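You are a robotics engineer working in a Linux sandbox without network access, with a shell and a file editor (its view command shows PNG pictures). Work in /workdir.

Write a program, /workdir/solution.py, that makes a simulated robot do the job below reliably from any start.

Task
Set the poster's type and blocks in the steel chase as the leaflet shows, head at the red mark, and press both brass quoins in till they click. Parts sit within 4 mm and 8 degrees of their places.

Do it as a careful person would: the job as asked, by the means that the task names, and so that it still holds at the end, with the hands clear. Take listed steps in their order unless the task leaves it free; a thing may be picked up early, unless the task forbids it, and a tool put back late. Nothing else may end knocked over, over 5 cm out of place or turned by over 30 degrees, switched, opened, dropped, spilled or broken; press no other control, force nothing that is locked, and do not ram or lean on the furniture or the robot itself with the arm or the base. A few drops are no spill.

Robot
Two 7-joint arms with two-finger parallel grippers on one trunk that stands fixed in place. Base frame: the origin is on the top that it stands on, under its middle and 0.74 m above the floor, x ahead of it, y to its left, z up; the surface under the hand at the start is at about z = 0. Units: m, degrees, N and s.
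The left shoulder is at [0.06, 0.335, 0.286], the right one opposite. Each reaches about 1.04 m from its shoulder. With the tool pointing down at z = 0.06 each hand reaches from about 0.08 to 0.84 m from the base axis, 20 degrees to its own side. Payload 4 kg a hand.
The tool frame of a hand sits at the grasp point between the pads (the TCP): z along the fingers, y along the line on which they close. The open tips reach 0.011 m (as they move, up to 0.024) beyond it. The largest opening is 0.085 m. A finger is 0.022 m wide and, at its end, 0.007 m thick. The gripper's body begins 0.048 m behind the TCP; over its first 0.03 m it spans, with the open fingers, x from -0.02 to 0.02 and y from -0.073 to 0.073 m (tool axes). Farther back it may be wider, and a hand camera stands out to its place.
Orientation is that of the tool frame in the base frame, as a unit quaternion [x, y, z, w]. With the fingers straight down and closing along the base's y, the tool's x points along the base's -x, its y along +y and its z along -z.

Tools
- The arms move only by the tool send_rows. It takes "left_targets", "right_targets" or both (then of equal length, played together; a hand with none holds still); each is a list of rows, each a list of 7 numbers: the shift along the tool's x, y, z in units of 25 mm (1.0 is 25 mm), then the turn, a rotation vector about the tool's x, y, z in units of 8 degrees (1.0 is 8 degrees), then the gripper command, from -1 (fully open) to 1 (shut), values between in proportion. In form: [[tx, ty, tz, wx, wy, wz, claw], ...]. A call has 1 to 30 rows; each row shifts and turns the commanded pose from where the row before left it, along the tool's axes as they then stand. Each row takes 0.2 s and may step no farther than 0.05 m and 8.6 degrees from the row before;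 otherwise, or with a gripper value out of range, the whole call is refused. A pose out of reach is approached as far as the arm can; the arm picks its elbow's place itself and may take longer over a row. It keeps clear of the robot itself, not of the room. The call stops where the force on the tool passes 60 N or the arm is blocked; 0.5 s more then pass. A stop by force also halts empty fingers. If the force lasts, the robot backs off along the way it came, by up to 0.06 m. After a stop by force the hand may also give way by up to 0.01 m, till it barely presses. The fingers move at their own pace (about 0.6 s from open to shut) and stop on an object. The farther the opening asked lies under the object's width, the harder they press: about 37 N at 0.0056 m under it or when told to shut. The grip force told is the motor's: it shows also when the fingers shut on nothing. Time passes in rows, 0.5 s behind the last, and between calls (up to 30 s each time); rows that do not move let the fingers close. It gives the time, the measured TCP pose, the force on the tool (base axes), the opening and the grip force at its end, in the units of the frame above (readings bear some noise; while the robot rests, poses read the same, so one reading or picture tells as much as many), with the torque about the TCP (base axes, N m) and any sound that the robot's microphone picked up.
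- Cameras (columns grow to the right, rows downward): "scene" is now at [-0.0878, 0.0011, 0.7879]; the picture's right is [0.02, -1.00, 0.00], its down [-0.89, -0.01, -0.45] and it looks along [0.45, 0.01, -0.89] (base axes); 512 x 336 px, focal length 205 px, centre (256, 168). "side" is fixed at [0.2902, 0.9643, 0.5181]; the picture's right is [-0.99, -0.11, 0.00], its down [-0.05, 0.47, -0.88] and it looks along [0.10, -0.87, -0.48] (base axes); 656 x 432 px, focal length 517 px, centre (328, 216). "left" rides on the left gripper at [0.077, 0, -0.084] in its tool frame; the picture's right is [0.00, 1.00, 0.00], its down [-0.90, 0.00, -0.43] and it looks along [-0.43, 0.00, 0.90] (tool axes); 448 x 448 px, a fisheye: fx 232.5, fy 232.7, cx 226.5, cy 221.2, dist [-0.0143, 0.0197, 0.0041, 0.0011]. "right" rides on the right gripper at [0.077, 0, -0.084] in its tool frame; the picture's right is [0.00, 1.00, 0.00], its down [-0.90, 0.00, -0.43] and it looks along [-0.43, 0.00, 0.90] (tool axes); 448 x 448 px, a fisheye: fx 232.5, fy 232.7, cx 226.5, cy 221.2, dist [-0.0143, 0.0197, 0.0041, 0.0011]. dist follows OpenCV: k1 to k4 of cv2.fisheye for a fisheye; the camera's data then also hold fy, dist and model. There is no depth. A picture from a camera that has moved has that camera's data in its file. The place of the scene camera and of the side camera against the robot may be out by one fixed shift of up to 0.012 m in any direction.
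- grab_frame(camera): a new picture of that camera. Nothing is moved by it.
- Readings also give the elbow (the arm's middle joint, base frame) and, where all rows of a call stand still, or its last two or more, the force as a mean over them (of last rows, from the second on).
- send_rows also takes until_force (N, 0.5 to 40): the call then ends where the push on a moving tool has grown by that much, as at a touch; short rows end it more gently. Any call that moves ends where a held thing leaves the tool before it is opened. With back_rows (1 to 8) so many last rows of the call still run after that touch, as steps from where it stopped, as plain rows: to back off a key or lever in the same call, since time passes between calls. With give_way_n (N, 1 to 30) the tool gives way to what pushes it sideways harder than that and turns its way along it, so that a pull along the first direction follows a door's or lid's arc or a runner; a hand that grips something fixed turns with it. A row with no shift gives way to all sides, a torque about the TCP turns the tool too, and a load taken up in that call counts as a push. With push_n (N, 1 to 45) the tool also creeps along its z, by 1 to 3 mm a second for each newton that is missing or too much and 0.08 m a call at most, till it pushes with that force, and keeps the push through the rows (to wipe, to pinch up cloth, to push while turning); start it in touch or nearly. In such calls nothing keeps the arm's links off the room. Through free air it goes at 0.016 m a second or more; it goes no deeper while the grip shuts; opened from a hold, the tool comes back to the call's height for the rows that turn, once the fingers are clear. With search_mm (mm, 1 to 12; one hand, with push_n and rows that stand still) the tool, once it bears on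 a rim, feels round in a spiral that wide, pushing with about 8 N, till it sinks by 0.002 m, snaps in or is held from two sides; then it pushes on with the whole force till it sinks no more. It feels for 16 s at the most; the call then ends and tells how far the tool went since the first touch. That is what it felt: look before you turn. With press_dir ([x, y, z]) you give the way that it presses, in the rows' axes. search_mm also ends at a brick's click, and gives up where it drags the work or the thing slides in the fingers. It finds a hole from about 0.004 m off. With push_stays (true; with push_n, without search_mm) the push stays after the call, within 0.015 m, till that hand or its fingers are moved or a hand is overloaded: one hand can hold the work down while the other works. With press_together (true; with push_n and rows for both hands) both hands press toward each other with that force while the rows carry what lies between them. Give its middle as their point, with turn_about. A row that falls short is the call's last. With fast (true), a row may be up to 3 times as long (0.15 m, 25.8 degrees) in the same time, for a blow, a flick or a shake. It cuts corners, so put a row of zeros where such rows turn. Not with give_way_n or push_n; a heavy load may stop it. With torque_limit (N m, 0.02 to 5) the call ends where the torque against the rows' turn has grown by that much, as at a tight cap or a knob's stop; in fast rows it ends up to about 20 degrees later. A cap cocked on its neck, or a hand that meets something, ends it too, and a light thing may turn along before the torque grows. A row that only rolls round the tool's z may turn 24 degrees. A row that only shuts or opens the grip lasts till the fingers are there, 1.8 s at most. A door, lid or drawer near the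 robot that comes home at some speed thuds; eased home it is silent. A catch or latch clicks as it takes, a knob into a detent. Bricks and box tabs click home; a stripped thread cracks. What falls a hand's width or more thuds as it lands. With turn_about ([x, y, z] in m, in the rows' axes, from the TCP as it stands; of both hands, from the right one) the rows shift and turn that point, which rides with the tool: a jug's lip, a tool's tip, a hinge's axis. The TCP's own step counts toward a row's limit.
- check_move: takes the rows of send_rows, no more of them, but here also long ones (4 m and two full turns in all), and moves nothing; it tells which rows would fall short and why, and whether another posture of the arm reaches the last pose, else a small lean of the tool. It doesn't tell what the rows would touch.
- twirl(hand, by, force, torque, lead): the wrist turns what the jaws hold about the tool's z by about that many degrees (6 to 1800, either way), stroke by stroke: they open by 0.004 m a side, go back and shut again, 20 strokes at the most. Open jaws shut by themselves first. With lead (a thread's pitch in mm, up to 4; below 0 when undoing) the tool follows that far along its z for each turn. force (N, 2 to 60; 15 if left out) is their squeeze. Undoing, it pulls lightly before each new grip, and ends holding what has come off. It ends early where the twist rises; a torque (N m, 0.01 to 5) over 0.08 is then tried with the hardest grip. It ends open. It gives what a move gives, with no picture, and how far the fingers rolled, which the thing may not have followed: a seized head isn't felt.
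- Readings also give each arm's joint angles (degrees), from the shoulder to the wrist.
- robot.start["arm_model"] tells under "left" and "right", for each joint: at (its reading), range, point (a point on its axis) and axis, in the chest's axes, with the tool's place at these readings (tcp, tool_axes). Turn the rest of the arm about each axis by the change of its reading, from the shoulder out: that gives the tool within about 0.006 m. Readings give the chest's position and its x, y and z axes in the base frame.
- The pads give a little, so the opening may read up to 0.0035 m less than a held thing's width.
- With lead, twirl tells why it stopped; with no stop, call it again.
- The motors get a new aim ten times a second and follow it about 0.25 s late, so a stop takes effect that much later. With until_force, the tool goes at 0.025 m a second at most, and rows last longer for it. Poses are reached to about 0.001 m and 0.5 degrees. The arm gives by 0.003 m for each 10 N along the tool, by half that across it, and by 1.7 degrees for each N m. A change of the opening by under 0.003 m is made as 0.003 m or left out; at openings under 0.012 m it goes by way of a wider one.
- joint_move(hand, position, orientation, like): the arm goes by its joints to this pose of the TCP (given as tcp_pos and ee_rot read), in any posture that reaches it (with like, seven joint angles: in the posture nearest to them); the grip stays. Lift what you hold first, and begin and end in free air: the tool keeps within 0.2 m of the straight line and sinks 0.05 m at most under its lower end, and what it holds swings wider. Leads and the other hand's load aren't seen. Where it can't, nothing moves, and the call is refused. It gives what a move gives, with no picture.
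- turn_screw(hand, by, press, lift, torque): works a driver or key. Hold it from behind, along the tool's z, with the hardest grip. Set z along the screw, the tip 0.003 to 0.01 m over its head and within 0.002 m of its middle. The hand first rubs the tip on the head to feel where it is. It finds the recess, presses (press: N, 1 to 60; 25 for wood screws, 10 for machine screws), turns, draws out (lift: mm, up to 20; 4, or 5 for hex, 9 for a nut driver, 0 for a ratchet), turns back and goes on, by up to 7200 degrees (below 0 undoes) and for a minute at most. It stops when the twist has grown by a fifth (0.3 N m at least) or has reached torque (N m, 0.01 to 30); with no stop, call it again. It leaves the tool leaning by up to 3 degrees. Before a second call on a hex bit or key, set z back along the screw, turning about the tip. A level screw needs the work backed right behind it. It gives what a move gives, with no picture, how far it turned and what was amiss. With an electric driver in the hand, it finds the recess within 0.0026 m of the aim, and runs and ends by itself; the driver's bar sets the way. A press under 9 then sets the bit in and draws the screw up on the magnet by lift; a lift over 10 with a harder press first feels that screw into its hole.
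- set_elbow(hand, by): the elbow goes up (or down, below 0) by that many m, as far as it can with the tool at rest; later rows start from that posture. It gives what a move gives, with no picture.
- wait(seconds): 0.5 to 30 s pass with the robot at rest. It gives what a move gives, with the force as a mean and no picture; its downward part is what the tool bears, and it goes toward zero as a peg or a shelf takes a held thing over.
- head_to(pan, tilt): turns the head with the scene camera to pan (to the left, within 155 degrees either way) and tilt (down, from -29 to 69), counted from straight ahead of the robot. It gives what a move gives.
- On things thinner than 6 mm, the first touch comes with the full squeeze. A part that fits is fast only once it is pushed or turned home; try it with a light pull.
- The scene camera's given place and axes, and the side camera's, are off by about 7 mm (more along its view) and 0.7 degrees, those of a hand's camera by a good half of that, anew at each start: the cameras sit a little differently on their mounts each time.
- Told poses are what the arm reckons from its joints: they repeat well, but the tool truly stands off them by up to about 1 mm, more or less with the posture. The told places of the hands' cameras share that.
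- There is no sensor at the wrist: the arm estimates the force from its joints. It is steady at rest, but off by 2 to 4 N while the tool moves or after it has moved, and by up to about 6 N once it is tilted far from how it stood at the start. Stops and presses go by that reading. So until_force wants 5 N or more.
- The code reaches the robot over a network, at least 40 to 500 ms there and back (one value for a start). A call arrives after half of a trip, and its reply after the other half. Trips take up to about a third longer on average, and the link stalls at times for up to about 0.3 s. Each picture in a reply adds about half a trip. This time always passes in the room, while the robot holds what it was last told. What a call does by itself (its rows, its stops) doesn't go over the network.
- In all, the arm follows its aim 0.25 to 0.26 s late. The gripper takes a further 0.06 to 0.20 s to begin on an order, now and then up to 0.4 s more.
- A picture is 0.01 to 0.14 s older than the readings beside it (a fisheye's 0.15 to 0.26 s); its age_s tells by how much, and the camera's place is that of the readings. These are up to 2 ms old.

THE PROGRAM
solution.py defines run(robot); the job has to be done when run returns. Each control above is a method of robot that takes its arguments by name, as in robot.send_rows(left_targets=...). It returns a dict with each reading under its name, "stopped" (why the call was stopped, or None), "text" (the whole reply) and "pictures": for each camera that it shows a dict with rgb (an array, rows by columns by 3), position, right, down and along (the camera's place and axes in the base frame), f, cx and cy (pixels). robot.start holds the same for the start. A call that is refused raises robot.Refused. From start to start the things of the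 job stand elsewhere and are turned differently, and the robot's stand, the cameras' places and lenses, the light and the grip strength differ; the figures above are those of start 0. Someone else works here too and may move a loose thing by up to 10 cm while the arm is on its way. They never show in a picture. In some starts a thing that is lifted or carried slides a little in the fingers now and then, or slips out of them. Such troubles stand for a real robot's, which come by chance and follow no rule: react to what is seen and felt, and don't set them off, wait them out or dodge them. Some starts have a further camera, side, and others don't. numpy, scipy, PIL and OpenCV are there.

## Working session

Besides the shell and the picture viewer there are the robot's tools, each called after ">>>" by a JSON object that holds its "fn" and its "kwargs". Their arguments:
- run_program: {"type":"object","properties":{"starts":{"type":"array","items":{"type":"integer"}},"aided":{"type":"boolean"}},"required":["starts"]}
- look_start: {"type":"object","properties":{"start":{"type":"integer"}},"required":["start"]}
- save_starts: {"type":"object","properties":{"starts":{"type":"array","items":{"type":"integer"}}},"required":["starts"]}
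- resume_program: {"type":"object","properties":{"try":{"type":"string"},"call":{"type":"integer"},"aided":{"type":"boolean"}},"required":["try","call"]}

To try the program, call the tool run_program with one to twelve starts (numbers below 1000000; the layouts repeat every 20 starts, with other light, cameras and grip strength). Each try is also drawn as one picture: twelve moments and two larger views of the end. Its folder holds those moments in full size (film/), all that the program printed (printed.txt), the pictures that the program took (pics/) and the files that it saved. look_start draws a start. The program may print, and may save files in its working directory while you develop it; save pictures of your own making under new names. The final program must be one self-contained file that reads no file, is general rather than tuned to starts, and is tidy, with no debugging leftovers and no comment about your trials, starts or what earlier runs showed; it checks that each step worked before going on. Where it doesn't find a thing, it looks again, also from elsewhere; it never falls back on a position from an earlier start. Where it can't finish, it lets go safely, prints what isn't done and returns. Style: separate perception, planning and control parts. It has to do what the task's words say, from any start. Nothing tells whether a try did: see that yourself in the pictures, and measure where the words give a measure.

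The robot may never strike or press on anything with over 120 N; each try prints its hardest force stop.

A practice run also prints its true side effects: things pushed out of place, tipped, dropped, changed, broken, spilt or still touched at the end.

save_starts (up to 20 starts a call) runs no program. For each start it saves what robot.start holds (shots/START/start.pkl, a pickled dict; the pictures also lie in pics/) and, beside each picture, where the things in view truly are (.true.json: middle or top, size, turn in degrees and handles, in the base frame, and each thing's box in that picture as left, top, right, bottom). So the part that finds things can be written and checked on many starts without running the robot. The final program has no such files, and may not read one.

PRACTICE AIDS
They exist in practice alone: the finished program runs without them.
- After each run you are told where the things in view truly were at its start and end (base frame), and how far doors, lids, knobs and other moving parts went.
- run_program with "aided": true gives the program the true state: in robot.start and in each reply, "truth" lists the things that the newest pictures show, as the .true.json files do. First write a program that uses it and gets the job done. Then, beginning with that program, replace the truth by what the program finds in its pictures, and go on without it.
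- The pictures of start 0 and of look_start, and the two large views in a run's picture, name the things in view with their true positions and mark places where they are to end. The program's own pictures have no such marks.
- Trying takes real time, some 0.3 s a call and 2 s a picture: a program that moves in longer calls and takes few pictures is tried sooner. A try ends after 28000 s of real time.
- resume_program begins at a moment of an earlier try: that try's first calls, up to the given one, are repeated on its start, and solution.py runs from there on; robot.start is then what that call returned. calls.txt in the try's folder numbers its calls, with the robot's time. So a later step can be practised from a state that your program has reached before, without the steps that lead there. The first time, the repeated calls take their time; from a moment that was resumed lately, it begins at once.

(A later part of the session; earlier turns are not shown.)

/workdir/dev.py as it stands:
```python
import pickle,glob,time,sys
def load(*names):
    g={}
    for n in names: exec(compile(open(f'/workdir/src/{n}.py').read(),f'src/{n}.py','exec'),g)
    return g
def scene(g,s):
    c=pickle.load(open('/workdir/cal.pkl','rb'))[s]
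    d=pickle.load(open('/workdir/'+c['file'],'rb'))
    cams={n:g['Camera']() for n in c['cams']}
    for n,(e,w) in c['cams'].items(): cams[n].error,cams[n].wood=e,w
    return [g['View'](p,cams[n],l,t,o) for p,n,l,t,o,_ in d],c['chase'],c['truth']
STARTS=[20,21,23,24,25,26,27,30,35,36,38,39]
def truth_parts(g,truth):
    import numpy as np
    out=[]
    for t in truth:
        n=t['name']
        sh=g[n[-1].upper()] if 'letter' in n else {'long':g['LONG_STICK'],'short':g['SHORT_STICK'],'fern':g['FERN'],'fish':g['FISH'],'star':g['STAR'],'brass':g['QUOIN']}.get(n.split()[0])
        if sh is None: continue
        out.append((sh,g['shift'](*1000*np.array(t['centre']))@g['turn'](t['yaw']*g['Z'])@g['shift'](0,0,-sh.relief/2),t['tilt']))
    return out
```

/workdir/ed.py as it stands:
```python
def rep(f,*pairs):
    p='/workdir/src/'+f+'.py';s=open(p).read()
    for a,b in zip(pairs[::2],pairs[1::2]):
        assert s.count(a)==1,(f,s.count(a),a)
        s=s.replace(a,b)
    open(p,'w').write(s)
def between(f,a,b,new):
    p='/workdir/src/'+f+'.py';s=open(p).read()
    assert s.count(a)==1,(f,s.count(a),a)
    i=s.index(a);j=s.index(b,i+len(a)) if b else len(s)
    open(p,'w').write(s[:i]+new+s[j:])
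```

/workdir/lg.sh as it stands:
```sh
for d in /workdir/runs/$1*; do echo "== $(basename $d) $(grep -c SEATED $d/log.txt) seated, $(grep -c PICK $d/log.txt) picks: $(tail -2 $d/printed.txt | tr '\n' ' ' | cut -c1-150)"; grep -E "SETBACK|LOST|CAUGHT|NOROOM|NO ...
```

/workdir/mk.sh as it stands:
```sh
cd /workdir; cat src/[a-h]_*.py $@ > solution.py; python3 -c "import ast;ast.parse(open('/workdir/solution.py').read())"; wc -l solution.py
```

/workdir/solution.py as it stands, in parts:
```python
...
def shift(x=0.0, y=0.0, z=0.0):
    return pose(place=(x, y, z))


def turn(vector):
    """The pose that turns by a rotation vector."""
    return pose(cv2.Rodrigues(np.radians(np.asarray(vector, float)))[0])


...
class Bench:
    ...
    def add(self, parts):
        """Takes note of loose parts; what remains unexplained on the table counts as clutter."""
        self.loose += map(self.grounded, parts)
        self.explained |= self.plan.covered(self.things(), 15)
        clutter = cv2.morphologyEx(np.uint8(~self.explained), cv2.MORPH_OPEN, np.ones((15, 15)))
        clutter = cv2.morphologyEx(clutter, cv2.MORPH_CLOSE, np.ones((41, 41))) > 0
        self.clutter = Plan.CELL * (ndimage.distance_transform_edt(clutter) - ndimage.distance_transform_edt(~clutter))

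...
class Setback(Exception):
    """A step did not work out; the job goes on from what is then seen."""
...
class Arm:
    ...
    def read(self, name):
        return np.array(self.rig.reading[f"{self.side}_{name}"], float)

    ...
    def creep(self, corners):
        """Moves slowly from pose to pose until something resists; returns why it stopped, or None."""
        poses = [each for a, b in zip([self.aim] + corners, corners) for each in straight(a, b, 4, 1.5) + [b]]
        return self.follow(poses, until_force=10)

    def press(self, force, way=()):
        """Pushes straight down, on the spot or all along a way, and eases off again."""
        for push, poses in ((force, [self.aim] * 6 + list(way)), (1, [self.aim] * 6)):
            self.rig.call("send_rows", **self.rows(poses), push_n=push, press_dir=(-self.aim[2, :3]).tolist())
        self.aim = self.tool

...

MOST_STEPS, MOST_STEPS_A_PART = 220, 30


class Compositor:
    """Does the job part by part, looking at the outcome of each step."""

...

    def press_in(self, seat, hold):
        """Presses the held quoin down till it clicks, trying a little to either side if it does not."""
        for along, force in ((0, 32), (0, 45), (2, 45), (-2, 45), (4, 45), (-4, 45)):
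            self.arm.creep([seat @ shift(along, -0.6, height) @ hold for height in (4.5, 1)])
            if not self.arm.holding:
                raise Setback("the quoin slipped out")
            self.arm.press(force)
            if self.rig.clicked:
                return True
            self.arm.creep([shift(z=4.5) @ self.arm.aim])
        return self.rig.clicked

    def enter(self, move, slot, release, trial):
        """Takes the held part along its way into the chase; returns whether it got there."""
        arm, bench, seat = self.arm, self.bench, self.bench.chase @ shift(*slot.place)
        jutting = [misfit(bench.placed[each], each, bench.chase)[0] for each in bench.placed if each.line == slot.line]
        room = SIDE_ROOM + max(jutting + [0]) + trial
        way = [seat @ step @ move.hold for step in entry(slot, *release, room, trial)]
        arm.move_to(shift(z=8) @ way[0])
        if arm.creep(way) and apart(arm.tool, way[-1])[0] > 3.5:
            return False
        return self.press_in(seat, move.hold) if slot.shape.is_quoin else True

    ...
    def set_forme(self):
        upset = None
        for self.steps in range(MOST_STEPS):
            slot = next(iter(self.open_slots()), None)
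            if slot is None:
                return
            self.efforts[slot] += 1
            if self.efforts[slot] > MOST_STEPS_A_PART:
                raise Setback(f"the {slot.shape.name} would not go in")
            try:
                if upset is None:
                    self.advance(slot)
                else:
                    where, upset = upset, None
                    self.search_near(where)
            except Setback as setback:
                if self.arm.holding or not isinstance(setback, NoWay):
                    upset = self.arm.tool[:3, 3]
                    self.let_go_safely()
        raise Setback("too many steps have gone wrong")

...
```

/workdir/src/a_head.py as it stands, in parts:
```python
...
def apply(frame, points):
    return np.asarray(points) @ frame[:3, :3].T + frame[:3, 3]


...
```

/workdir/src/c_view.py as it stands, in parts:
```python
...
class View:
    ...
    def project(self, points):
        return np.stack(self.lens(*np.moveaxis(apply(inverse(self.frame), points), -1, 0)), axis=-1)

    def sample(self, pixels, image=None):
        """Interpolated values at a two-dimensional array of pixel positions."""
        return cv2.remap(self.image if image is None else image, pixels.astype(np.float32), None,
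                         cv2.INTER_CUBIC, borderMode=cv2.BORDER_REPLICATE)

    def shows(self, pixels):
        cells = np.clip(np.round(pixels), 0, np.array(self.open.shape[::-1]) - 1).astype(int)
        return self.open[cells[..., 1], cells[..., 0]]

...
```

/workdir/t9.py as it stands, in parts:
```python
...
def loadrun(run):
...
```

```bash
cd /workdir; ls shots/0 shots/0/pics; cat > t30.py <<'E'
from t9 import *
import os
ims=[]
runs={}
for d in sorted(glob.glob('runs/02[0234]*/bench.pkl')): runs[int(d.split('start')[1].split('/')[0])%20]=d.split('/')[1]
print(sorted(runs))
for k in sorted(runs):
    D,get,bench=loadrun(runs[k]);n=next(i for i,x in enumerate(D) if x['state']);b=bench(n)
    j=[i for i in range(len(b.fixtures.frames)) if 0.8<b.fixtures.frames[i][2,2]<0.9][0]
    f,h=b.fixtures.frames[j],b.fixtures.halves[j]
    u,w=np.meshgrid(np.linspace(-150,150,300),np.linspace(60,-h[2]-20,245))
    pts=apply(f,np.stack([u,np.full(u.shape,-h[1]+8),w],-1))
    V=[get(i) for i in range(1,n) if D[i]['tool'] is not None]
    v=max(V,key=lambda v:v.shows(v.project(pts[::8,::8])).mean()**3/np.linalg.norm(v.eye-pts[122,150]))
    im=np.clip(v.sample(v.project(pts)),0,255).astype(np.uint8);cv2.putText(im,str(k),(3,18),0,.6,(255,0,0),2);ims.append(im);del D
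while len(ims)%5: ims.append(ims[0]*0)
cv2.imwrite('v/a.png',np.vstack([np.hstack(ims[i:i+5]) for i in range(0,len(ims),5)])[...,::-1])
E
python3 t30.py
```

```text
shots/0:
pics
start.pkl

shots/0/pics:
000_left.json
000_left.png
000_left.true.json
000_right.json
000_right.png
000_right.true.json
000_scene.json
000_scene.png
000_scene.true.json
000_side.json
000_side.png
000_side.true.json
[0, 1, 2, 3, 4, 5, 6, 7, 8, 9, 10, 11, 12, 13, 14, 15, 16, 18, 19]
```

View /workdir/v/a.png

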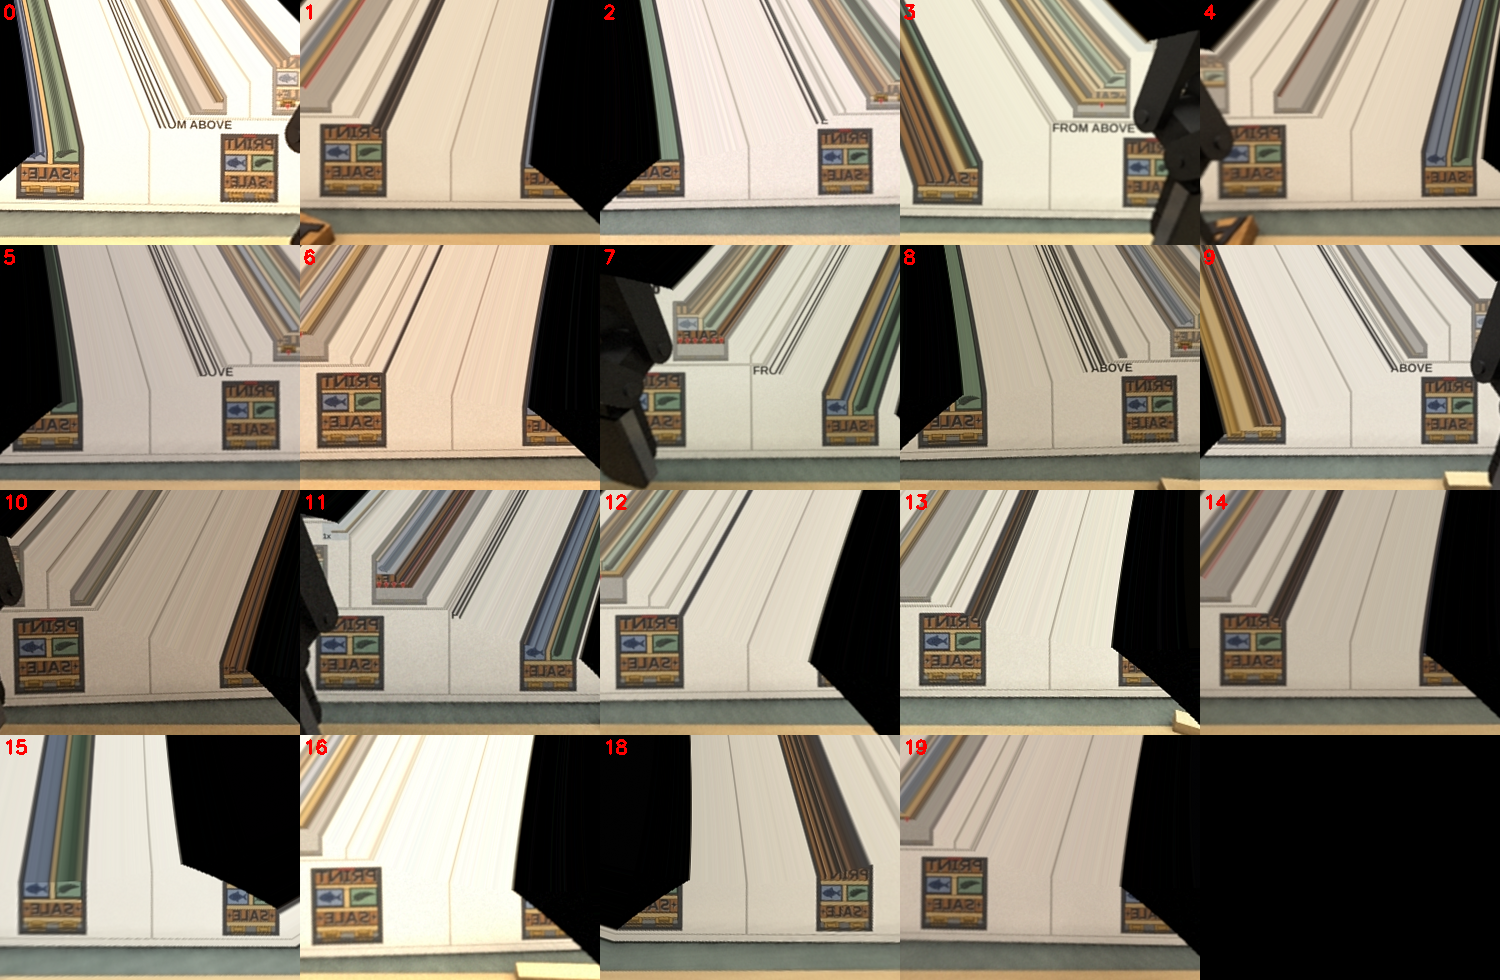

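```bash
cd /workdir && sh mk.sh src/z_dev.py && cp -r src bak/src_025 && rm -f runs/017*/views.pkl runs/018*/views.pkl; df -h /workdir | tail -1
```

```text
2162 solution.py
/dev/vda        252G  5.5G   76G   7% /
```

>>> {"fn": "run_program", "kwargs": {"starts": [97,100,101,102,104,105,115]}}

```text
start 97: the program ran to its end; ended at 891 s after 606 calls; force stops 0; side effects: none; picture: runs/025_start97/film.png
truly, at the start (base frame, m): steel chase middle [0.37, -0.02, 0.014], turned -90.0 degrees; wood letter p middle [0.405, 0.19, 0.018], turned 65.0 degrees; wood letter r middle [0.254, 0.232, 0.018], turned -15.0 degrees; wood letter i middle [0.211, 0.316, 0.016], turned 88.0 degrees; wood letter n middle [0.492, 0.205, 0.018], turned -95.0 degrees; wood letter t middle [0.429, 0.428, 0.016], turned -160.0 degrees; long spacing stick middle [0.48, -0.23, 0.013], turned -89.0 degrees; fern picture block middle [0.28, -0.19, 0.018], turned -87.0 degrees; short spacing stick middle [0.243, -0.395, 0.013], turned -28.0 degrees; fish picture block middle [0.236, -0.292, 0.018], turned -18.0 degrees; long spacing stick middle [0.422, -0.23, 0.013], turned -92.0 degrees; star ornament middle [0.495, 0.36, 0.018], turned 47.0 degrees; wood letter s middle [0.251, 0.163, 0.018], turned -42.0 degrees; wood letter a middle [0.465, 0.13, 0.018], turned -86.0 degrees; wood letter l middle [0.395, 0.103, 0.018], turned -101.0 degrees; wood letter e middle [0.401, 0.297, 0.018], turned 76.0 degrees
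truly, at the end (base frame, m): steel chase middle [0.371, -0.02, 0.014], turned -90.0 degrees; wood letter p middle [0.449, -0.083, 0.022], turned -90.0 degrees; wood letter r middle [0.449, -0.048, 0.022], turned -90.0 degrees; wood letter i middle [0.449, -0.021, 0.022], turned -90.0 degrees; wood letter n middle [0.449, 0.008, 0.022], turned -90.0 degrees; wood letter t middle [0.449, 0.044, 0.022], turned -90.0 degrees; long spacing stick middle [0.422, -0.02, 0.017], turned -90.0 degrees; fern picture block middle [0.388, -0.064, 0.022], turned -90.0 degrees; short spacing stick middle [0.388, -0.019, 0.017], turned 90.0 degrees; fish picture block middle [0.388, 0.025, 0.022], turned -90.0 degrees; long spacing stick middle [0.299, -0.021, 0.017], turned -90.0 degrees; star ornament middle [0.326, -0.088, 0.022], turned -90.0 degrees; wood letter s middle [0.326, -0.063, 0.022], turned -90.0 degrees; wood letter a middle [0.326, -0.03, 0.022], turned -90.0 degrees; wood letter l middle [0.326, 0.0, 0.022], turned -90.0 degrees; wood letter e middle [0.326, 0.026, 0.022], turned -90.0 degrees
The forme is set and both quoins have clicked.

start 100: the program ran to its end; ended at 1001 s after 622 calls; force stops 0; side effects: none; picture: runs/025_start100/film.png
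truly, at the start (base frame, m): steel chase middle [0.37, 0.08, 0.014], turned -90.0 degrees; wood letter p middle [0.37, 0.305, 0.018], turned -84.0 degrees; wood letter r middle [0.132, 0.257, 0.012], turned -167.0 degrees; wood letter i middle [0.315, 0.372, 0.018], turned -41.0 degrees; wood letter n middle [0.465, 0.305, 0.018], turned -97.0 degrees; wood letter t middle [0.491, 0.504, 0.018], turned 44.0 degrees; long spacing stick middle [0.48, -0.13, 0.013], turned -89.0 degrees; fern picture block middle [0.216, -0.088, 0.017], turned -164.0 degrees; short spacing stick middle [0.318, -0.326, 0.013], turned -160.0 degrees; fish picture block middle [0.235, -0.192, 0.018], turned 113.0 degrees; long spacing stick middle [0.422, -0.13, 0.013], turned -92.0 degrees; star ornament middle [0.43, 0.365, 0.018], turned -36.0 degrees; wood letter s middle [0.241, 0.234, 0.018], turned -164.0 degrees; wood letter a middle [0.443, 0.224, 0.018], turned 111.0 degrees; wood letter l middle [0.37, 0.23, 0.018], turned -93.0 degrees; wood letter e middle [0.37, 0.38, 0.018], turned -99.0 degrees
truly, at the end (base frame, m): steel chase middle [0.37, 0.081, 0.014], turned -90.0 degrees; wood letter p middle [0.448, 0.018, 0.022], turned -90.0 degrees; wood letter r middle [0.448, 0.052, 0.022], turned -90.0 degrees; wood letter i middle [0.448, 0.079, 0.022], turned -90.0 degrees; wood letter n middle [0.449, 0.108, 0.022], turned -90.0 degrees; wood letter t middle [0.449, 0.144, 0.022], turned -90.0 degrees; long spacing stick middle [0.421, 0.081, 0.017], turned -90.0 degrees; fern picture block middle [0.387, 0.037, 0.022], turned -90.0 degrees; short spacing stick middle [0.387, 0.081, 0.017], turned -90.0 degrees; fish picture block middle [0.388, 0.125, 0.022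], turned -90.0 degrees; long spacing stick middle [0.353, 0.081, 0.017], turned -90.0 degrees; star ornament middle [0.327, 0.15, 0.022], turned -90.0 degrees; wood letter s middle [0.326, 0.038, 0.022], turned -90.0 degrees; wood letter a middle [0.326, 0.07, 0.022], turned -90.0 degrees; wood letter l middle [0.326, 0.101, 0.022], turned -90.0 degrees; wood letter e middle [0.326, 0.127, 0.022], turned -90.0 degrees
The forme is set and both quoins have clicked.

start 101: the program ran to its end; ended at 1065 s after 666 calls; force stops 0; side effects: none; picture: runs/025_start101/film.png
truly, at the start (base frame, m): steel chase middle [0.371, 0.029, 0.014], turned -90.0 degrees; wood letter p middle [0.371, 0.254, 0.018], turned -84.0 degrees; wood letter r middle [0.316, 0.233, 0.018], turned 10.0 degrees; wood letter i middle [0.216, 0.351, 0.017], turned -77.0 degrees; wood letter n middle [0.505, 0.243, 0.018], turned -19.0 degrees; wood letter t middle [0.495, 0.465, 0.018], turned 101.0 degrees; long spacing stick middle [0.481, -0.181, 0.013], turned -89.0 degrees; fern picture block middle [0.281, -0.141, 0.018], turned -87.0 degrees; short spacing stick middle [0.263, -0.375, 0.013], turned -168.0 degrees; fish picture block middle [0.294, -0.278, 0.018], turned -112.0 degrees; long spacing stick middle [0.423, -0.181, 0.013], turned -92.0 degrees; star ornament middle [0.382, 0.34, 0.018], turned -142.0 degrees; wood letter s middle [0.286, 0.161, 0.018], turned -69.0 degrees; wood letter a middle [0.505, 0.173, 0.018], turned -22.0 degrees; wood letter l middle [0.424, 0.186, 0.018], turned -101.0 degrees; wood letter e middle [0.41, 0.423, 0.018], turned 27.0 degrees
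truly, at the end (base frame, m): steel chase middle [0.372, 0.029, 0.014], turned -90.0 degrees; wood letter p middle [0.45, -0.034, 0.022], turned -90.0 degrees; wood letter r middle [0.45, 0.0, 0.022], turned -90.0 degrees; wood letter i middle [0.45, 0.027, 0.022], turned -90.0 degrees; wood letter n middle [0.45, 0.056, 0.022], turned -90.0 degrees; wood letter t middle [0.45, 0.092, 0.022], turned -90.0 degrees; long spacing stick middle [0.301, 0.029, 0.017], turned -90.0 degrees; fern picture block middle [0.389, -0.015, 0.022], turned -90.0 degrees; short spacing stick middle [0.389, 0.03, 0.017], turned -90.0 degrees; fish picture block middle [0.389, 0.073, 0.022], turned -90.0 degrees; long spacing stick middle [0.355, 0.028, 0.017], turned -90.0 degrees; star ornament middle [0.328, -0.039, 0.022], turned 90.0 degrees; wood letter s middle [0.328, -0.014, 0.022], turned -90.0 degrees; wood letter a middle [0.328, 0.018, 0.022], turned -90.0 degrees; wood letter l middle [0.328, 0.049, 0.022], turned -90.0 degrees; wood letter e middle [0.328, 0.075, 0.022], turned -90.0 degrees
The forme is set and both quoins have clicked.

start 102: the program ran to its end; ended at 1171 s after 661 calls; force stops 0; side effects: none; picture: runs/025_start102/film.png
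truly, at the start (base frame, m): steel chase middle [0.37, -0.02, 0.014], turned -90.0 degrees; wood letter p middle [0.37, 0.205, 0.018], turned -84.0 degrees; wood letter r middle [0.312, 0.222, 0.018], turned -94.0 degrees; wood letter i middle [0.12, 0.118, 0.012], turned 55.0 degrees; wood letter n middle [0.496, 0.197, 0.018], turned -45.0 degrees; wood letter t middle [0.508, 0.324, 0.018], turned -96.0 degrees; long spacing stick middle [0.48, -0.23, 0.013], turned -89.0 degrees; fern picture block middle [0.28, -0.19, 0.018], turned -87.0 degrees; short spacing stick middle [0.25, -0.423, 0.013], turned -131.0 degrees; fish picture block middle [0.229, -0.325, 0.018], turned 135.0 degrees; long spacing stick middle [0.422, -0.23, 0.013], turned -92.0 degrees; star ornament middle [0.568, 0.372, 0.012], turned 168.0 degrees; wood letter s middle [0.257, 0.165, 0.018], turned -129.0 degrees; wood letter a middle [0.424, 0.114, 0.018], turned 89.0 degrees; wood letter l middle [0.37, 0.13, 0.018], turned -93.0 degrees; wood letter e middle [0.39, 0.296, 0.018], turned -59.0 degrees
truly, at the end (base frame, m): steel chase middle [0.37, -0.02, 0.014], turned -90.0 degrees; wood letter p middle [0.448, -0.082, 0.022], turned -90.0 degrees; wood letter r middle [0.448, -0.048, 0.022], turned -90.0 degrees; wood letter i middle [0.449, -0.021, 0.022], turned 90.0 degrees; wood letter n middle [0.449, 0.008, 0.022], turned -90.0 degrees; wood letter t middle [0.449, 0.044, 0.022], turned -90.0 degrees; long spacing stick middle [0.422, -0.019, 0.017], turned -90.0 degrees; fern picture block middle [0.387, -0.063, 0.022], turned -90.0 degrees; short spacing stick middle [0.388, -0.019, 0.017], turned -90.0 degrees; fish picture block middle [0.388, 0.025, 0.022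], turned -90.0 degrees; long spacing stick middle [0.299, -0.019, 0.017], turned -90.0 degrees; star ornament middle [0.326, 0.05, 0.022], turned 90.0 degrees; wood letter s middle [0.326, -0.063, 0.022], turned -90.0 degrees; wood letter a middle [0.326, -0.03, 0.022], turned -90.0 degrees; wood letter l middle [0.327, 0.001, 0.022], turned -90.0 degrees; wood letter e middle [0.326, 0.026, 0.022], turned -90.0 degrees
The forme is set and both quoins have clicked.

start 104: the program ran to its end; ended at 1159 s after 644 calls; force stops 0; side effects: none; picture: runs/025_start104/film.png
truly, at the start (base frame, m): steel chase middle [0.32, 0.03, 0.014], turned -90.0 degrees; wood letter p middle [0.363, 0.225, 0.018], turned -179.0 degrees; wood letter r middle [0.202, 0.297, 0.018], turned 3.0 degrees; wood letter i middle [0.203, 0.353, 0.018], turned -52.0 degrees; wood letter n middle [0.415, 0.255, 0.018], turned -97.0 degrees; wood letter t middle [0.525, 0.44, 0.012], turned 42.0 degrees; long spacing stick middle [0.43, -0.18, 0.013], turned -89.0 degrees; fern picture block middle [0.184, -0.147, 0.018], turned 13.0 degrees; short spacing stick middle [0.462, -0.293, 0.013], turned 179.0 degrees; fish picture block middle [0.202, -0.276, 0.018], turned 131.0 degrees; long spacing stick middle [0.375, -0.164, 0.013], turned 104.0 degrees; star ornament middle [0.434, 0.476, 0.017], turned 24.0 degrees; wood letter s middle [0.225, 0.18, 0.018], turned -83.0 degrees; wood letter a middle [0.453, 0.196, 0.018], turned 102.0 degrees; wood letter l middle [0.31, 0.202, 0.018], turned 22.0 degrees; wood letter e middle [0.336, 0.364, 0.018], turned 84.0 degrees
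truly, at the end (base frame, m): steel chase middle [0.32, 0.031, 0.014], turned -90.0 degrees; wood letter p middle [0.399, -0.031, 0.022], turned -90.0 degrees; wood letter r middle [0.399, 0.002, 0.022], turned -90.0 degrees; wood letter i middle [0.399, 0.029, 0.022], turned -90.0 degrees; wood letter n middle [0.399, 0.058, 0.022], turned -90.0 degrees; wood letter t middle [0.399, 0.094, 0.022], turned -90.0 degrees; long spacing stick middle [0.372, 0.032, 0.017], turned -90.0 degrees; fern picture block middle [0.338, -0.013, 0.022], turned -90.0 degrees; short spacing stick middle [0.338, 0.032, 0.017], turned 90.0 degrees; fish picture block middle [0.338, 0.075, 0.022], turned -90.0 degrees; long spacing stick middle [0.25, 0.031, 0.017], turned 90.0 degrees; star ornament middle [0.277, 0.101, 0.022], turned -90.0 degrees; wood letter s middle [0.277, -0.012, 0.022], turned -90.0 degrees; wood letter a middle [0.277, 0.02, 0.022], turned -90.0 degrees; wood letter l middle [0.277, 0.051, 0.022], turned -90.0 degrees; wood letter e middle [0.277, 0.077, 0.022], turned -90.0 degrees
The forme is set and both quoins have clicked.

start 105: the program ran to its end; ended at 1083 s after 647 calls; force stops 0; side effects: none; picture: runs/025_start105/film.png
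truly, at the start (base frame, m): steel chase middle [0.37, -0.02, 0.014], turned -90.0 degrees; wood letter p middle [0.37, 0.205, 0.018], turned -84.0 degrees; wood letter r middle [0.209, 0.268, 0.016], turned 167.0 degrees; wood letter i middle [0.329, 0.288, 0.018], turned -66.0 degrees; wood letter n middle [0.465, 0.205, 0.018], turned -97.0 degrees; wood letter t middle [0.564, 0.47, 0.012], turned -26.0 degrees; long spacing stick middle [0.48, -0.23, 0.013], turned -89.0 degrees; fern picture block middle [0.248, -0.19, 0.018], turned 65.0 degrees; short spacing stick middle [0.398, -0.354, 0.013], turned 167.0 degrees; fish picture block middle [0.248, -0.309, 0.018], turned -111.0 degrees; long spacing stick middle [0.422, -0.23, 0.013], turned -92.0 degrees; star ornament middle [0.551, 0.377, 0.011], turned -4.0 degrees; wood letter s middle [0.3, 0.157, 0.018], turned 96.0 degrees; wood letter a middle [0.449, 0.13, 0.018], turned 115.0 degrees; wood letter l middle [0.386, 0.129, 0.018], turned 164.0 degrees; wood letter e middle [0.394, 0.302, 0.018], turned -62.0 degrees
truly, at the end (base frame, m): steel chase middle [0.37, -0.019, 0.014], turned -90.0 degrees; wood letter p middle [0.449, -0.082, 0.022], turned -90.0 degrees; wood letter r middle [0.449, -0.048, 0.022], turned -90.0 degrees; wood letter i middle [0.449, -0.021, 0.022], turned -90.0 degrees; wood letter n middle [0.449, 0.008, 0.022], turned -90.0 degrees; wood letter t middle [0.449, 0.044, 0.022], turned -90.0 degrees; long spacing stick middle [0.422, -0.019, 0.017], turned -90.0 degrees; fern picture block middle [0.388, -0.064, 0.022], turned -90.0 degrees; short spacing stick middle [0.388, -0.018, 0.017], turned -90.0 degrees; fish picture block middle [0.388, 0.025, 0.022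], turned -90.0 degrees; long spacing stick middle [0.3, -0.02, 0.017], turned -90.0 degrees; star ornament middle [0.327, -0.087, 0.022], turned 90.0 degrees; wood letter s middle [0.327, -0.062, 0.022], turned 90.0 degrees; wood letter a middle [0.327, -0.03, 0.022], turned -90.0 degrees; wood letter l middle [0.327, 0.001, 0.022], turned -90.0 degrees; wood letter e middle [0.327, 0.027, 0.022], turned -90.0 degrees
The forme is set and both quoins have clicked.

start 115: the program ran to its end; ended at 1351 s after 669 calls; force stops 0; side effects: none; picture: runs/025_start115/film.png
truly, at the start (base frame, m): steel chase middle [0.37, 0.03, 0.014], turned -90.0 degrees; wood letter p middle [0.37, 0.255, 0.018], turned -84.0 degrees; wood letter r middle [0.093, 0.182, 0.012], turned -128.0 degrees; wood letter i middle [0.225, 0.406, 0.018], turned -28.0 degrees; wood letter n middle [0.465, 0.255, 0.018], turned -97.0 degrees; wood letter t middle [0.432, 0.479, 0.016], turned -156.0 degrees; long spacing stick middle [0.507, -0.17, 0.013], turned 78.0 degrees; fern picture block middle [0.23, -0.136, 0.018], turned 129.0 degrees; short spacing stick middle [0.274, -0.413, 0.013], turned 16.0 degrees; fish picture block middle [0.229, -0.231, 0.018], turned 162.0 degrees; long spacing stick middle [0.422, -0.18, 0.013], turned -92.0 degrees; star ornament middle [0.545, 0.438, 0.011], turned -12.0 degrees; wood letter s middle [0.21, 0.196, 0.015], turned -170.0 degrees; wood letter a middle [0.428, 0.201, 0.018], turned 94.0 degrees; wood letter l middle [0.37, 0.18, 0.018], turned -93.0 degrees; wood letter e middle [0.407, 0.349, 0.018], turned 168.0 degrees
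truly, at the end (base frame, m): steel chase middle [0.37, 0.03, 0.014], turned -90.0 degrees; wood letter p middle [0.449, -0.032, 0.022], turned -90.0 degrees; wood letter r middle [0.449, 0.001, 0.022], turned -90.0 degrees; wood letter i middle [0.449, 0.028, 0.022], turned -90.0 degrees; wood letter n middle [0.449, 0.057, 0.022], turned -90.0 degrees; wood letter t middle [0.449, 0.094, 0.022], turned -90.0 degrees; long spacing stick middle [0.422, 0.031, 0.017], turned 90.0 degrees; fern picture block middle [0.388, -0.013, 0.022], turned -90.0 degrees; short spacing stick middle [0.388, 0.031, 0.017], turned -90.0 degrees; fish picture block middle [0.388, 0.074, 0.022], turned -90.0 degrees; long spacing stick middle [0.299, 0.03, 0.017], turned -89.0 degrees; star ornament middle [0.327, -0.038, 0.022], turned 90.0 degrees; wood letter s middle [0.327, -0.013, 0.022], turned -90.0 degrees; wood letter a middle [0.327, 0.019, 0.022], turned -90.0 degrees; wood letter l middle [0.327, 0.05, 0.022], turned -90.0 degrees; wood letter e middle [0.326, 0.076, 0.022], turned -90.0 degrees
The forme is set and both quoins have clicked.
```

```bash
cd /workdir && sh lg.sh 025 14 130; for d in runs/025*; do echo $(basename $d) $(grep " press [34]" $d/log.txt | awk '{print $3, $NF}' | tr '\n' ' ') flips $(grep -cE "recheck.*[ \[-]1[67][0-9]\.[0-9]" $d/log.txt) maxsteps $(grep -o "steps [0-9]*" $d/log.txt | sort -k2 -n | tail -1); done
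```

```text
== 025_start100 19 seated, 26 picks: The forme is set and both quoins have clicked. 
493 SETBACK # 304 the fingers met something
503 DRAG # 315 long stick
== 025_start101 19 seated, 26 picks: The forme is set and both quoins have clicked. 
14 UNTWIST # 3 [-42.0, 3.0, -6.0, 98.0, 0.0, 80.0, -84.0] [-35.0, 3.0, 0.0, 97.0, 0.0, 80.0, -85.0]
224 REROUTED # 126 48.7 [490.0, 321.0, 17.0]
352 SETBACK # 211 the grip is not as wide as the part
459   recheck v 54 short stick ('LOST', [0.59, 0.46])
596 SETBACK # 360 stopped in row 7 (right hand): the held thing left the tool; the commanded pose is now the
917   recheck v 104 quoin ('LOST', [0.61, 0.61])
== 025_start102 19 seated, 27 picks: The forme is set and both quoins have clicked. 
241   push 1 from [0.3, -1.8, -0.2, -0.0, 0.1, -0.2]
333   push 1 from [-0.1, -1.8, 0.3, -0.2, -0.4, 0.2]
1057 SETBACK # 595 stopped in row 5 (right hand): the held thing left the tool; the commanded pose is now the
== 025_start104 19 seated, 25 picks: The forme is set and both quoins have clicked. 
45   check right hand would fall short: row 23 (row 23: the arm would meet the robot's body; short by 0.001 m and 8.0 degrees; ano
56 SETBACK # 32 the arm fell short
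133   recheck v 19 letter T ('LOST', [0.0, 0.0])
142 DRAG # 77 letter T
532 NOROOM short stick
547   recheck v 60 short stick ('LOST', [0.31, 0.6])
== 025_start105 19 seated, 25 picks: The forme is set and both quoins have clicked. 
93 UNTWIST # 49 [-44.0, 3.0, -8.0, 97.0, 0.0, 80.0, -84.0] [-35.0, 3.0, 0.0, 97.0, 0.0, 80.0, -85.0]
261   push 1 from [0.4, -1.5, 0.1, -0.0, 0.2, -0.2]
312   push 1 from [0.6, -2.3, 0.3, -0.1, -0.7, 0.8]
329   recheck v 39 letter P ('LOST', [0.02, 0.02])
== 025_start115 19 seated, 29 picks: The forme is set and both quoins have clicked. 
15 UNTWIST # 3 [-32.0, 3.0, 2.0, 97.0, -0.0, 80.0, -85.0] [-35.0, 3.0, 0.0, 97.0, 0.0, 80.0, -85.0]
324 SETBACK # 155 the grip is not as wide as the part
343 UNTWIST # 159 [-38.0, 4.0, -2.0, 97.0, -0.0, 80.0, -84.0] [-35.0, 3.0, 0.0, 97.0, 0.0, 80.0, -85.0]
439   push 1 from [0.6, -1.4, -0.7, -0.1, -0.4, 0.3]
1204 UNTWIST # 597 [-38.0, 3.0, -4.0, 97.0, 0.0, 80.0, -86.0] [-35.0, 3.0, 0.0, 97.0, 0.0, 80.0, -85.0]
== 025_start97 19 seated, 23 picks: The forme is set and both quoins have clicked. 
181 REROUTED # 117 47.7 [310.0, 125.0, 17.0]
386   recheck v 50 short stick ('LOST', [0.61, 0.61])
403   recheck v 54 short stick ('LOST', [0.51, 0.51])
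025_start100 32 True 32 True flips 0 maxsteps steps 6
025_start101 32 True 32 True flips 0 maxsteps steps 5
025_start102 32 True 32 True flips 0 maxsteps steps 6
025_start104 32 False 34 True 32 True flips 0 maxsteps steps 6
025_start105 32 False 34 True 32 False 34 True flips 0 maxsteps steps 5
025_start115 32 True 32 True flips 0 maxsteps steps 8
025_start97 32 True 32 True flips 0 maxsteps steps 6
```

```bash
cd /workdir && for r in 025_start104 025_start105; do echo == $r; awk '/PICK.*quoin.*goal False/{p=1} p{print} /SEATED.*quoin/{p=0}' runs/$r/log.txt | grep -v creep| cut -c1-150; grep PROOF runs/$r/log.txt | grep -o "('quoin.*"; done; echo; awk '$1>=480 && $1<=545' runs/025_start100/log.txt | cut -c1-170;  echo; awk '$1>=340 && $1<=385' runs/025_start101/log.txt | cut -c1-170; echo; awk '$1>=300 && $1<=385' runs/025_start115/log.txt | cut -c1-170; echo;  awk '$1>=515 && $1<=585' runs/025_start104/log.txt | cut -c1-170
```

```text
== 025_start104
1052 PICK # 586 quoin right cost 7.3 at [408.0, -172.0, 13.0] lean 0.0 roll 22.0 goal False
1058   width 0.1 err [0.6, -0.2, 0.5, 0.0, -0.3, -0.1]
1063   inhand v 109 (0.83, [0.3, -0.1, -0.2, 0.0, 2.5, -0.0])
1063   chase [319.8, 32.6, 9.6] -89.96 0.86 
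1074   press 32 [230.8, 76.5, 50.4] F [2.0, 0.0, 0.0] False
1075   # 597 send_rows stopped in row 3 (right hand): the force on the tool changed by as much as was asked; the commanded pose now lies on the HEARD 
1077   # 598 send_rows stopped in row 3 (right hand): the force on the tool changed by as much as was asked; the commanded pose now lies on the 
1081   press 34 [230.9, 74.5, 49.8] F [1.0, 3.0, -0.0] True
1084 SEATED # 602 quoin [1.8, -0.9, 0.1, -0.0, 0.0, -0.1] steps 2 cpu 67 MB 432
1116 PICK # 619 quoin right cost 6.1 at [437.0, -171.0, 13.0] lean 0.0 roll 22.0 goal False
1121   width 0.1 err [-0.1, 0.3, -0.2, -0.1, -0.0, 0.1]
1126   inhand v 113 (0.74, [0.2, -0.2, -1.1, -0.0, -0.2, 0.0])
1126   chase [320.1, 30.9, 9.6] -90.02 0.92 
1134   # 628 send_rows  HEARD snap
1136   press 32 [231.2, -11.6, 51.8] F [1.0, -6.0, 1.0] True
1139 SEATED # 631 quoin [0.7, -1.1, 0.0, -0.0, 0.0, 0.1] steps 2 cpu 68 MB 432
('quoin', 0.79, [0.0, -0.2, 0.7, 2.1, -0.1, 0.1]), ('quoin', 0.91, [0.0, -0.4, 0.2, 1.6, 1.1, -0.4])]
== 025_start105
955 PICK # 573 quoin right cost 5.8 at [455.0, -194.0, 13.0] lean 0.0 roll 4.0 goal False
960   width 0.0 err [-0.7, -0.0, 0.1, -0.0, 0.1, -0.1]
964   inhand v 104 (0.89, [0.8, -0.1, -3.8, 0.0, 3.3, 0.0])
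964   chase [369.5, -20.0, 9.5] -89.88 0.87 
974   press 32 [281.1, 25.1, 52.2] F [-1.0, 1.0, 3.0] False
979   # 586 send_rows  HEARD snap
981   press 34 [280.9, 22.2, 50.1] F [-0.0, -1.0, 0.0] True
988 SEATED # 589 quoin [2.7, -0.7, -0.1, 0.0, -0.0, -0.0] steps 2 cpu 74 MB 421
1035 PICK # 618 quoin right cost 5.6 at [483.0, -222.0, 13.0] lean 0.0 roll 9.0 goal False
1040   width 0.0 err [-0.3, 0.3, -0.3, -0.0, -0.0, 0.1]
1045   inhand v 110 (0.99, [1.5, 0.0, -4.9, 0.1, 2.9, -0.0])
1045   chase [369.6, -19.7, 9.5] -89.95 0.78 
1055   press 32 [281.3, -58.4, 52.6] F [1.0, 1.0, 0.0] False
1060   # 631 send_rows  HEARD snap
1062   press 34 [280.9, -61.0, 50.3] F [0.0, -1.0, 0.0] True
1064 SEATED # 634 quoin [2.9, -0.7, -0.1, 0.0, -0.0, -0.0] steps 3 cpu 77 MB 421
('quoin', 0.83, [0.4, 0.1, 2.0, 2.1, -0.7, 0.6]), ('quoin', 0.86, [-0.7, 0.1, 1.8, 2.1, 0.7, -0.8])]

485   chase [370.5, 79.1, 10.4] -89.85 0.99 
485   inspect v 58 fern block (0.9, [1.1, 0.4, -1.1, 0.2, -0.2, -0.0])
485 SEATED # 300 fern block [1.0, 0.1, -1.1, 0.2, -0.2, -0.0] steps 3 cpu 46 MB 413
489   recheck v 59 long stick (0.98, [-0.4, -0.3, -0.3, 0.0, 0.5, 0.2])
489 PICK # 303 long stick left cost 5.6 at [366.0, -120.0, 13.0] lean 0.0 roll 22.0 goal False
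493   # 304 send_rows stopped in row 14 (left hand): the force on the tool changed by as much as was asked; the commanded pose now lies on the 
493   creep [0.9, -0.9, -8.9] F [-1.0, 1.0, 0.0]
493 SETBACK # 304 the fingers met something
503 find v 62 3 of 3 [('quoin', 0.92, [317.0, -215.0, 15.0], -0.0), ('long stick', 0.94, [394.0, -173.0, 12.0], 1.0), ('long stick', 0.96, [366.0, -120.0, 13.0], 1.0)]
503 DRAG # 315 long stick
514   creep [-0.4, -0.4, 0.0] F [0.0, -0.0, 1.0]
520   press 7 [342.2, -113.8, 43.9] F [3.0, -1.0, 1.0] False
529 find v 65 3 of 3 [('quoin', 0.91, [317.0, -215.0, 14.0], -0.0), ('long stick', 0.94, [394.0, -174.0, 10.0], 1.0), ('long stick', 0.97, [345.0, -114.0, 12.0], 1.0)]
537   recheck v 66 long stick (0.97, [0.5, 0.6, -0.2, 0.0, -0.0, 0.1])
537 PICK # 334 long stick left cost 7.1 at [393.0, -173.0, 13.0] lean 0.0 roll 22.0 goal False
541   creep [-0.2, -0.2, 0.6] F [-2.0, 0.0, 0.0]
542   width 0.0 err [-0.1, -0.3, 0.3, -0.1, 0.2, -0.2]
545   inhand v 67 (0.99, [-0.2, 0.0, 0.1, -0.0, 0.3, -0.1])
545   chase [370.5, 79.2, 10.4] -89.81 0.91 

343   chase [371.8, 27.8, 10.2] -90.3 0.98 
343   inspect v 41 letter P (0.88, [-0.1, -0.1, -0.3, -0.0, 0.1, 0.2])
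343 SEATED # 206 letter P [-0.1, -0.2, -0.3, -0.0, 0.1, 0.1] steps 3 cpu 39 MB 363
347   recheck v 42 long stick (0.95, [1.2, 0.2, -0.2, -0.0, 0.0, -0.2])
347 PICK # 209 long stick right cost 5.5 at [481.0, -181.0, 13.0] lean 0.0 roll -48.0 goal False
351   creep [0.3, 0.9, -2.5] F [-2.0, 1.0, 5.0]
352 SETBACK # 211 the grip is not as wide as the part
362 find v 45 4 of 4 [('long stick', 0.84, [365.0, -182.0, 12.0], 1.0), ('long stick', 0.91, [450.0, -186.0, 12.0], 1.0), ('long stick', 0.92, [423.0, -182.0, 12.0], 1.0)
382   recheck v 46 long stick (0.97, [0.4, -0.7, -0.3, 0.0, 0.3, 0.3])
382 PICK # 228 long stick left cost 9.6 at [366.0, -181.0, 13.0] lean 0.0 roll 4.0 goal False

318   recheck v 33 letter R (0.86, [-0.3, -0.9, -0.0, -0.1, -0.0, -0.4])
318 PICK # 153 letter R right cost 24.4 at [93.0, 182.0, 10.0] lean 0.0 roll -162.0 goal False
323   creep [-0.1, -0.2, 0.1] F [-0.0, -2.0, 2.0]
324 SETBACK # 155 the grip is not as wide as the part
343 UNTWIST # 159 [-38.0, 4.0, -2.0, 97.0, -0.0, 80.0, -84.0] [-35.0, 3.0, 0.0, 97.0, 0.0, 80.0, -85.0]
357   elbow 0.055
364 find v 36 2 of 2 [('letter S', 0.84, [210.0, 197.0, 13.0], 1.0), ('letter R', 0.87, [100.0, 247.0, 10.0], 1.0)]
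378   recheck v 37 letter R (0.87, [-0.2, 0.2, -0.1, 0.0, -0.1, -0.1])
378 PICK # 174 letter R right cost 30.7 at [100.0, 247.0, 10.0] lean 15.0 roll 94.0 goal [429.0, -316.0, 17.0]
382   creep [0.9, -1.0, 0.3] F [0.0, -1.0, 1.0]
384   width 0.0 err [0.6, -0.5, 0.2, -0.2, -0.1, 0.2]

521   recheck v 57 short stick (0.71, [0.1, -0.5, 0.0, -0.3, -0.1, -0.6])
521 PICK # 287 short stick right cost 13.1 at [463.0, -293.0, 12.0] lean 0.0 roll 4.0 goal False
525   creep [0.2, 0.5, 0.3] F [1.0, -1.0, -1.0]
527   width 0.0 err [0.3, 0.6, -0.0, -0.3, -0.2, 0.1]
532   inhand v 58 (0.95, [3.0, -0.1, -2.4, -0.0, -0.7, 0.0])
532 NOROOM short stick
538   inhand v 59 (0.97, [0.1, -0.0, -0.4, -0.0, 1.5, 0.1])
542   creep [-1.1, 0.3, 0.1] F [2.0, -1.0, -0.0]
547   recheck v 60 short stick ('LOST', [0.31, 0.6])
557 find v 63 2 of 2 [('short stick', 0.94, [438.0, -143.0, 12.0], 1.0), ('long stick', 0.94, [375.0, -163.0, 12.0], 1.0)]
573   recheck v 64 short stick (0.57, [0.0, -0.0, -0.0, 0.0, -0.2, -0.4])
573 PICK # 316 short stick left cost 10.8 at [438.0, -143.0, 13.0] lean 0.0 roll -46.0 goal False
577   creep [0.7, -0.4, 0.5] F [-2.0, -0.0, 1.0]
579   width 0.0 err [0.7, -0.4, 0.4, -0.0, -0.2, 0.2]
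583   inhand v 65 (0.98, [-1.8, -0.0, -1.3, -0.0, 0.1, -0.1])
583   chase [319.6, 30.7, 9.7] -89.97 0.98 
```

```bash
cd /workdir && awk '$1>=1063 && $1<=1084' runs/025_start104/log.txt | cut -c1-220; grep -h HEARD runs/02[2-5]*/log.txt | sed 's/.*HEARD//' | sort | uniq -c
```

```text
1063   inhand v 109 (0.83, [0.3, -0.1, -0.2, 0.0, 2.5, -0.0])
1063   chase [319.8, 32.6, 9.6] -89.96 0.86 
1068   creep [0.1, 0.5, -0.5] F [2.0, -1.0, -1.0]
1069   creep [0.0, 0.2, -1.1] F [2.0, -1.0, -0.0]
1074   press 32 [230.8, 76.5, 50.4] F [2.0, 0.0, 0.0] False
1075   # 597 send_rows stopped in row 3 (right hand): the force on the tool changed by as much as was asked; the commanded pose now lies on the HEARD snap
1075   creep [-2.3, 0.2, 4.5] F [1.0, -4.0, -2.0]
1077   # 598 send_rows stopped in row 3 (right hand): the force on the tool changed by as much as was asked; the commanded pose now lies on the 
1077   creep [-0.1, -0.2, 2.3] F [0.0, -3.0, -2.0]
1081   press 34 [230.9, 74.5, 49.8] F [1.0, 3.0, -0.0] True
1084 SEATED # 602 quoin [1.8, -0.9, 0.1, -0.0, 0.0, -0.1] steps 2 cpu 67 MB 432
     57  snap
```

```bash
cd /workdir && cat > e2.py <<'E'
from ed import *
between('h_job', '    def press_in(self', '    def enter(self', '''    def press_in(self, seat, hold):
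        """Presses the held quoin down till it clicks, trying harder and a little to either side if it does not."""
        arm = self.arm
        for along, force in QUOIN_PRESSES:
            if not self.rig.clicked:
                arm.creep([seat @ shift(along, -0.6, height) @ hold for height in (4.5, 1)])
            if not arm.holding:
                raise Setback("the quoin slipped out")
            arm.press(force)
            if self.rig.clicked:
                break
            arm.creep([shift(z=4.5) @ arm.aim])
        return self.rig.clicked

''')
rep('h_job', '''MOST_STEPS, MOST_STEPS_A_PART = 220, 30
''', '''MOST_STEPS, MOST_STEPS_A_PART = 220, 30

# Where along its gap, and with how many newtons, a quoin is pressed in turn.
QUOIN_PRESSES = (0, 32), (2, 34), (-2, 34), (0, 45), (2.5, 45), (-2.5, 45), (4.5, 40), (-4.5, 40)
''', '''            except Setback as setback:
                if self.arm.holding or''', '''            except Setback as setback:
                print(f"Trying the {slot.shape.name} again:", str(setback).split(";")[0])
                if self.arm.holding or''')
E
python3 e2.py; sh mk.sh; awk 'length>120 {print FILENAME": "FNR}' solution.py; cat > t31.py <<'E'
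import ast,re,collections
src=open('solution.py').read();t=ast.parse(src)
words=collections.Counter(re.findall(r'[A-Za-z_]\w*',src))
names=set()
for n in ast.walk(t):
    if isinstance(n,(ast.FunctionDef,ast.ClassDef)): names.add(n.name)
    if isinstance(n,ast.Name) and isinstance(n.ctx,ast.Store): names.add(n.id)
    if isinstance(n,ast.Attribute) and isinstance(n.ctx,ast.Store): names.add(n.attr)
    if isinstance(n,ast.alias): names.add(n.asname or n.name)
print('once:',[n for n in names if words[n]<2])
for f in ast.walk(t):
    if isinstance(f,ast.FunctionDef):
        st={n.id for n in ast.walk(f) if isinstance(n,ast.Name) and isinstance(n.ctx,ast.Store)}|{a.arg for a in f.args.args}
        ld={n.id for n in ast.walk(f) if isinstance(n,ast.Name) and isinstance(n.ctx,ast.Load)}
        u=[x for x in st-ld if not x.startswith('_')]
        if u: print(f.name,u)
E
python3 t31.py; grep -n "snap_chase(\|count=4\|best_views(" solution.py; grep -n "#" solution.py | grep -v "====\|----"; grep -n "open(\|pickle\|truth" solution.py; grep -c '' solution.py; cat -s solution.py | wc -l; grep -n -B2 -A0 '^$' solution.py | awk -F'[-:]' 'NF>=2 && $2=="" {c++; if(c>2) print "3 blanks at "$1; next} {c=0}'
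```

```text
2095 solution.py
once: []
613:    return adjust(snap_chase(chase, first), views, (4, 4, 3, 3, 2, 2, 2))
616:def snap_chase(guess, view, others=None):
802:def best_views(views, point, count=4):
909:            nearest = best_views(views, guess[:3, 3])
1071:                if best_views(views, part.frame[:3, 3]):
1072:                    self.recheck(part, best_views(views, part.frame[:3, 3]))
1816:        guesses = (snap_chase(guess, view) for guess in (self.bench.chase, spot_chase(view)[0]))
138:# The things: their shapes, and the forme that the leaflet shows
143:# Points along edges. An outer edge shows where either of its two faces does, any other where
144:# both do. `dark` points to the darker side where that is known, and is zero elsewhere.
340:# The leaflet's steps from the head down, each line from left to right as seen from the foot.
347:# The hand's shape
378:# Perception
454:# For each edge point in sight: how far off the nearest edge in the picture is (pixels), how clear
455:# that edge is (0 to 1), and how its place changes as the point moves (pixels a millimetre).
626:# Each material's shades as a line through (red over green, green over blue, brightness), all as
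627:# logarithms and with the board's wood rendered as WOOD.
641:# A part and how well it was seen (up to 1); zero marks one that is only expected to lie there.
890:# Shapes that look alike from above, with the half size and materials of what shows.
1091:# Planning
1199:# A part's place in the chase when all is pushed up to the head and to the left. `beside` is the
1200:# height of what stands left of it; a part that `closes` its line has to enter a tight gap.
1269:# `hold` is the tool's pose in the frame of the part, which lies at `frame`; `goal` is where the part
1270:# is put down to be taken afresh, or None if it goes into the chase.
1273:CHANCY = 400.0  # The cost of a pose that may or may not be clear of clutter.
1562:# Control
1716:# Where along its gap, and with how many newtons, a quoin is pressed in turn.
2095
1993
3 blanks at 
3 blanks at 
3 blanks at 
3 blanks at 
3 blanks at 
3 blanks at 
3 blanks at 
3 blanks at 
3 blanks at 
3 blanks at 
3 blanks at 
3 blanks at 
3 blanks at 
3 blanks at 
3 blanks at 
3 blanks at 
3 blanks at 
3 blanks at 
3 blanks at 
3 blanks at 
3 blanks at 
3 blanks at 
3 blanks at 
3 blanks at 
3 blanks at 
3 blanks at 
3 blanks at 
3 blanks at 
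3 blanks at 
3 blanks at 
3 blanks at 
3 blanks at 
3 blanks at 
3 blanks at 
3 blanks at 
3 blanks at 
3 blanks at 
3 blanks at 
3 blanks at 
3 blanks at 
3 blanks at 
3 blanks at 
3 blanks at 
3 blanks at 
3 blanks at 
3 blanks at 
3 blanks at 
3 blanks at 
3 blanks at 
3 blanks at 
3 blanks at 
3 blanks at 
3 blanks at 
3 blanks at 
3 blanks at 
3 blanks at 
3 blanks at 
3 blanks at 
3 blanks at 
```

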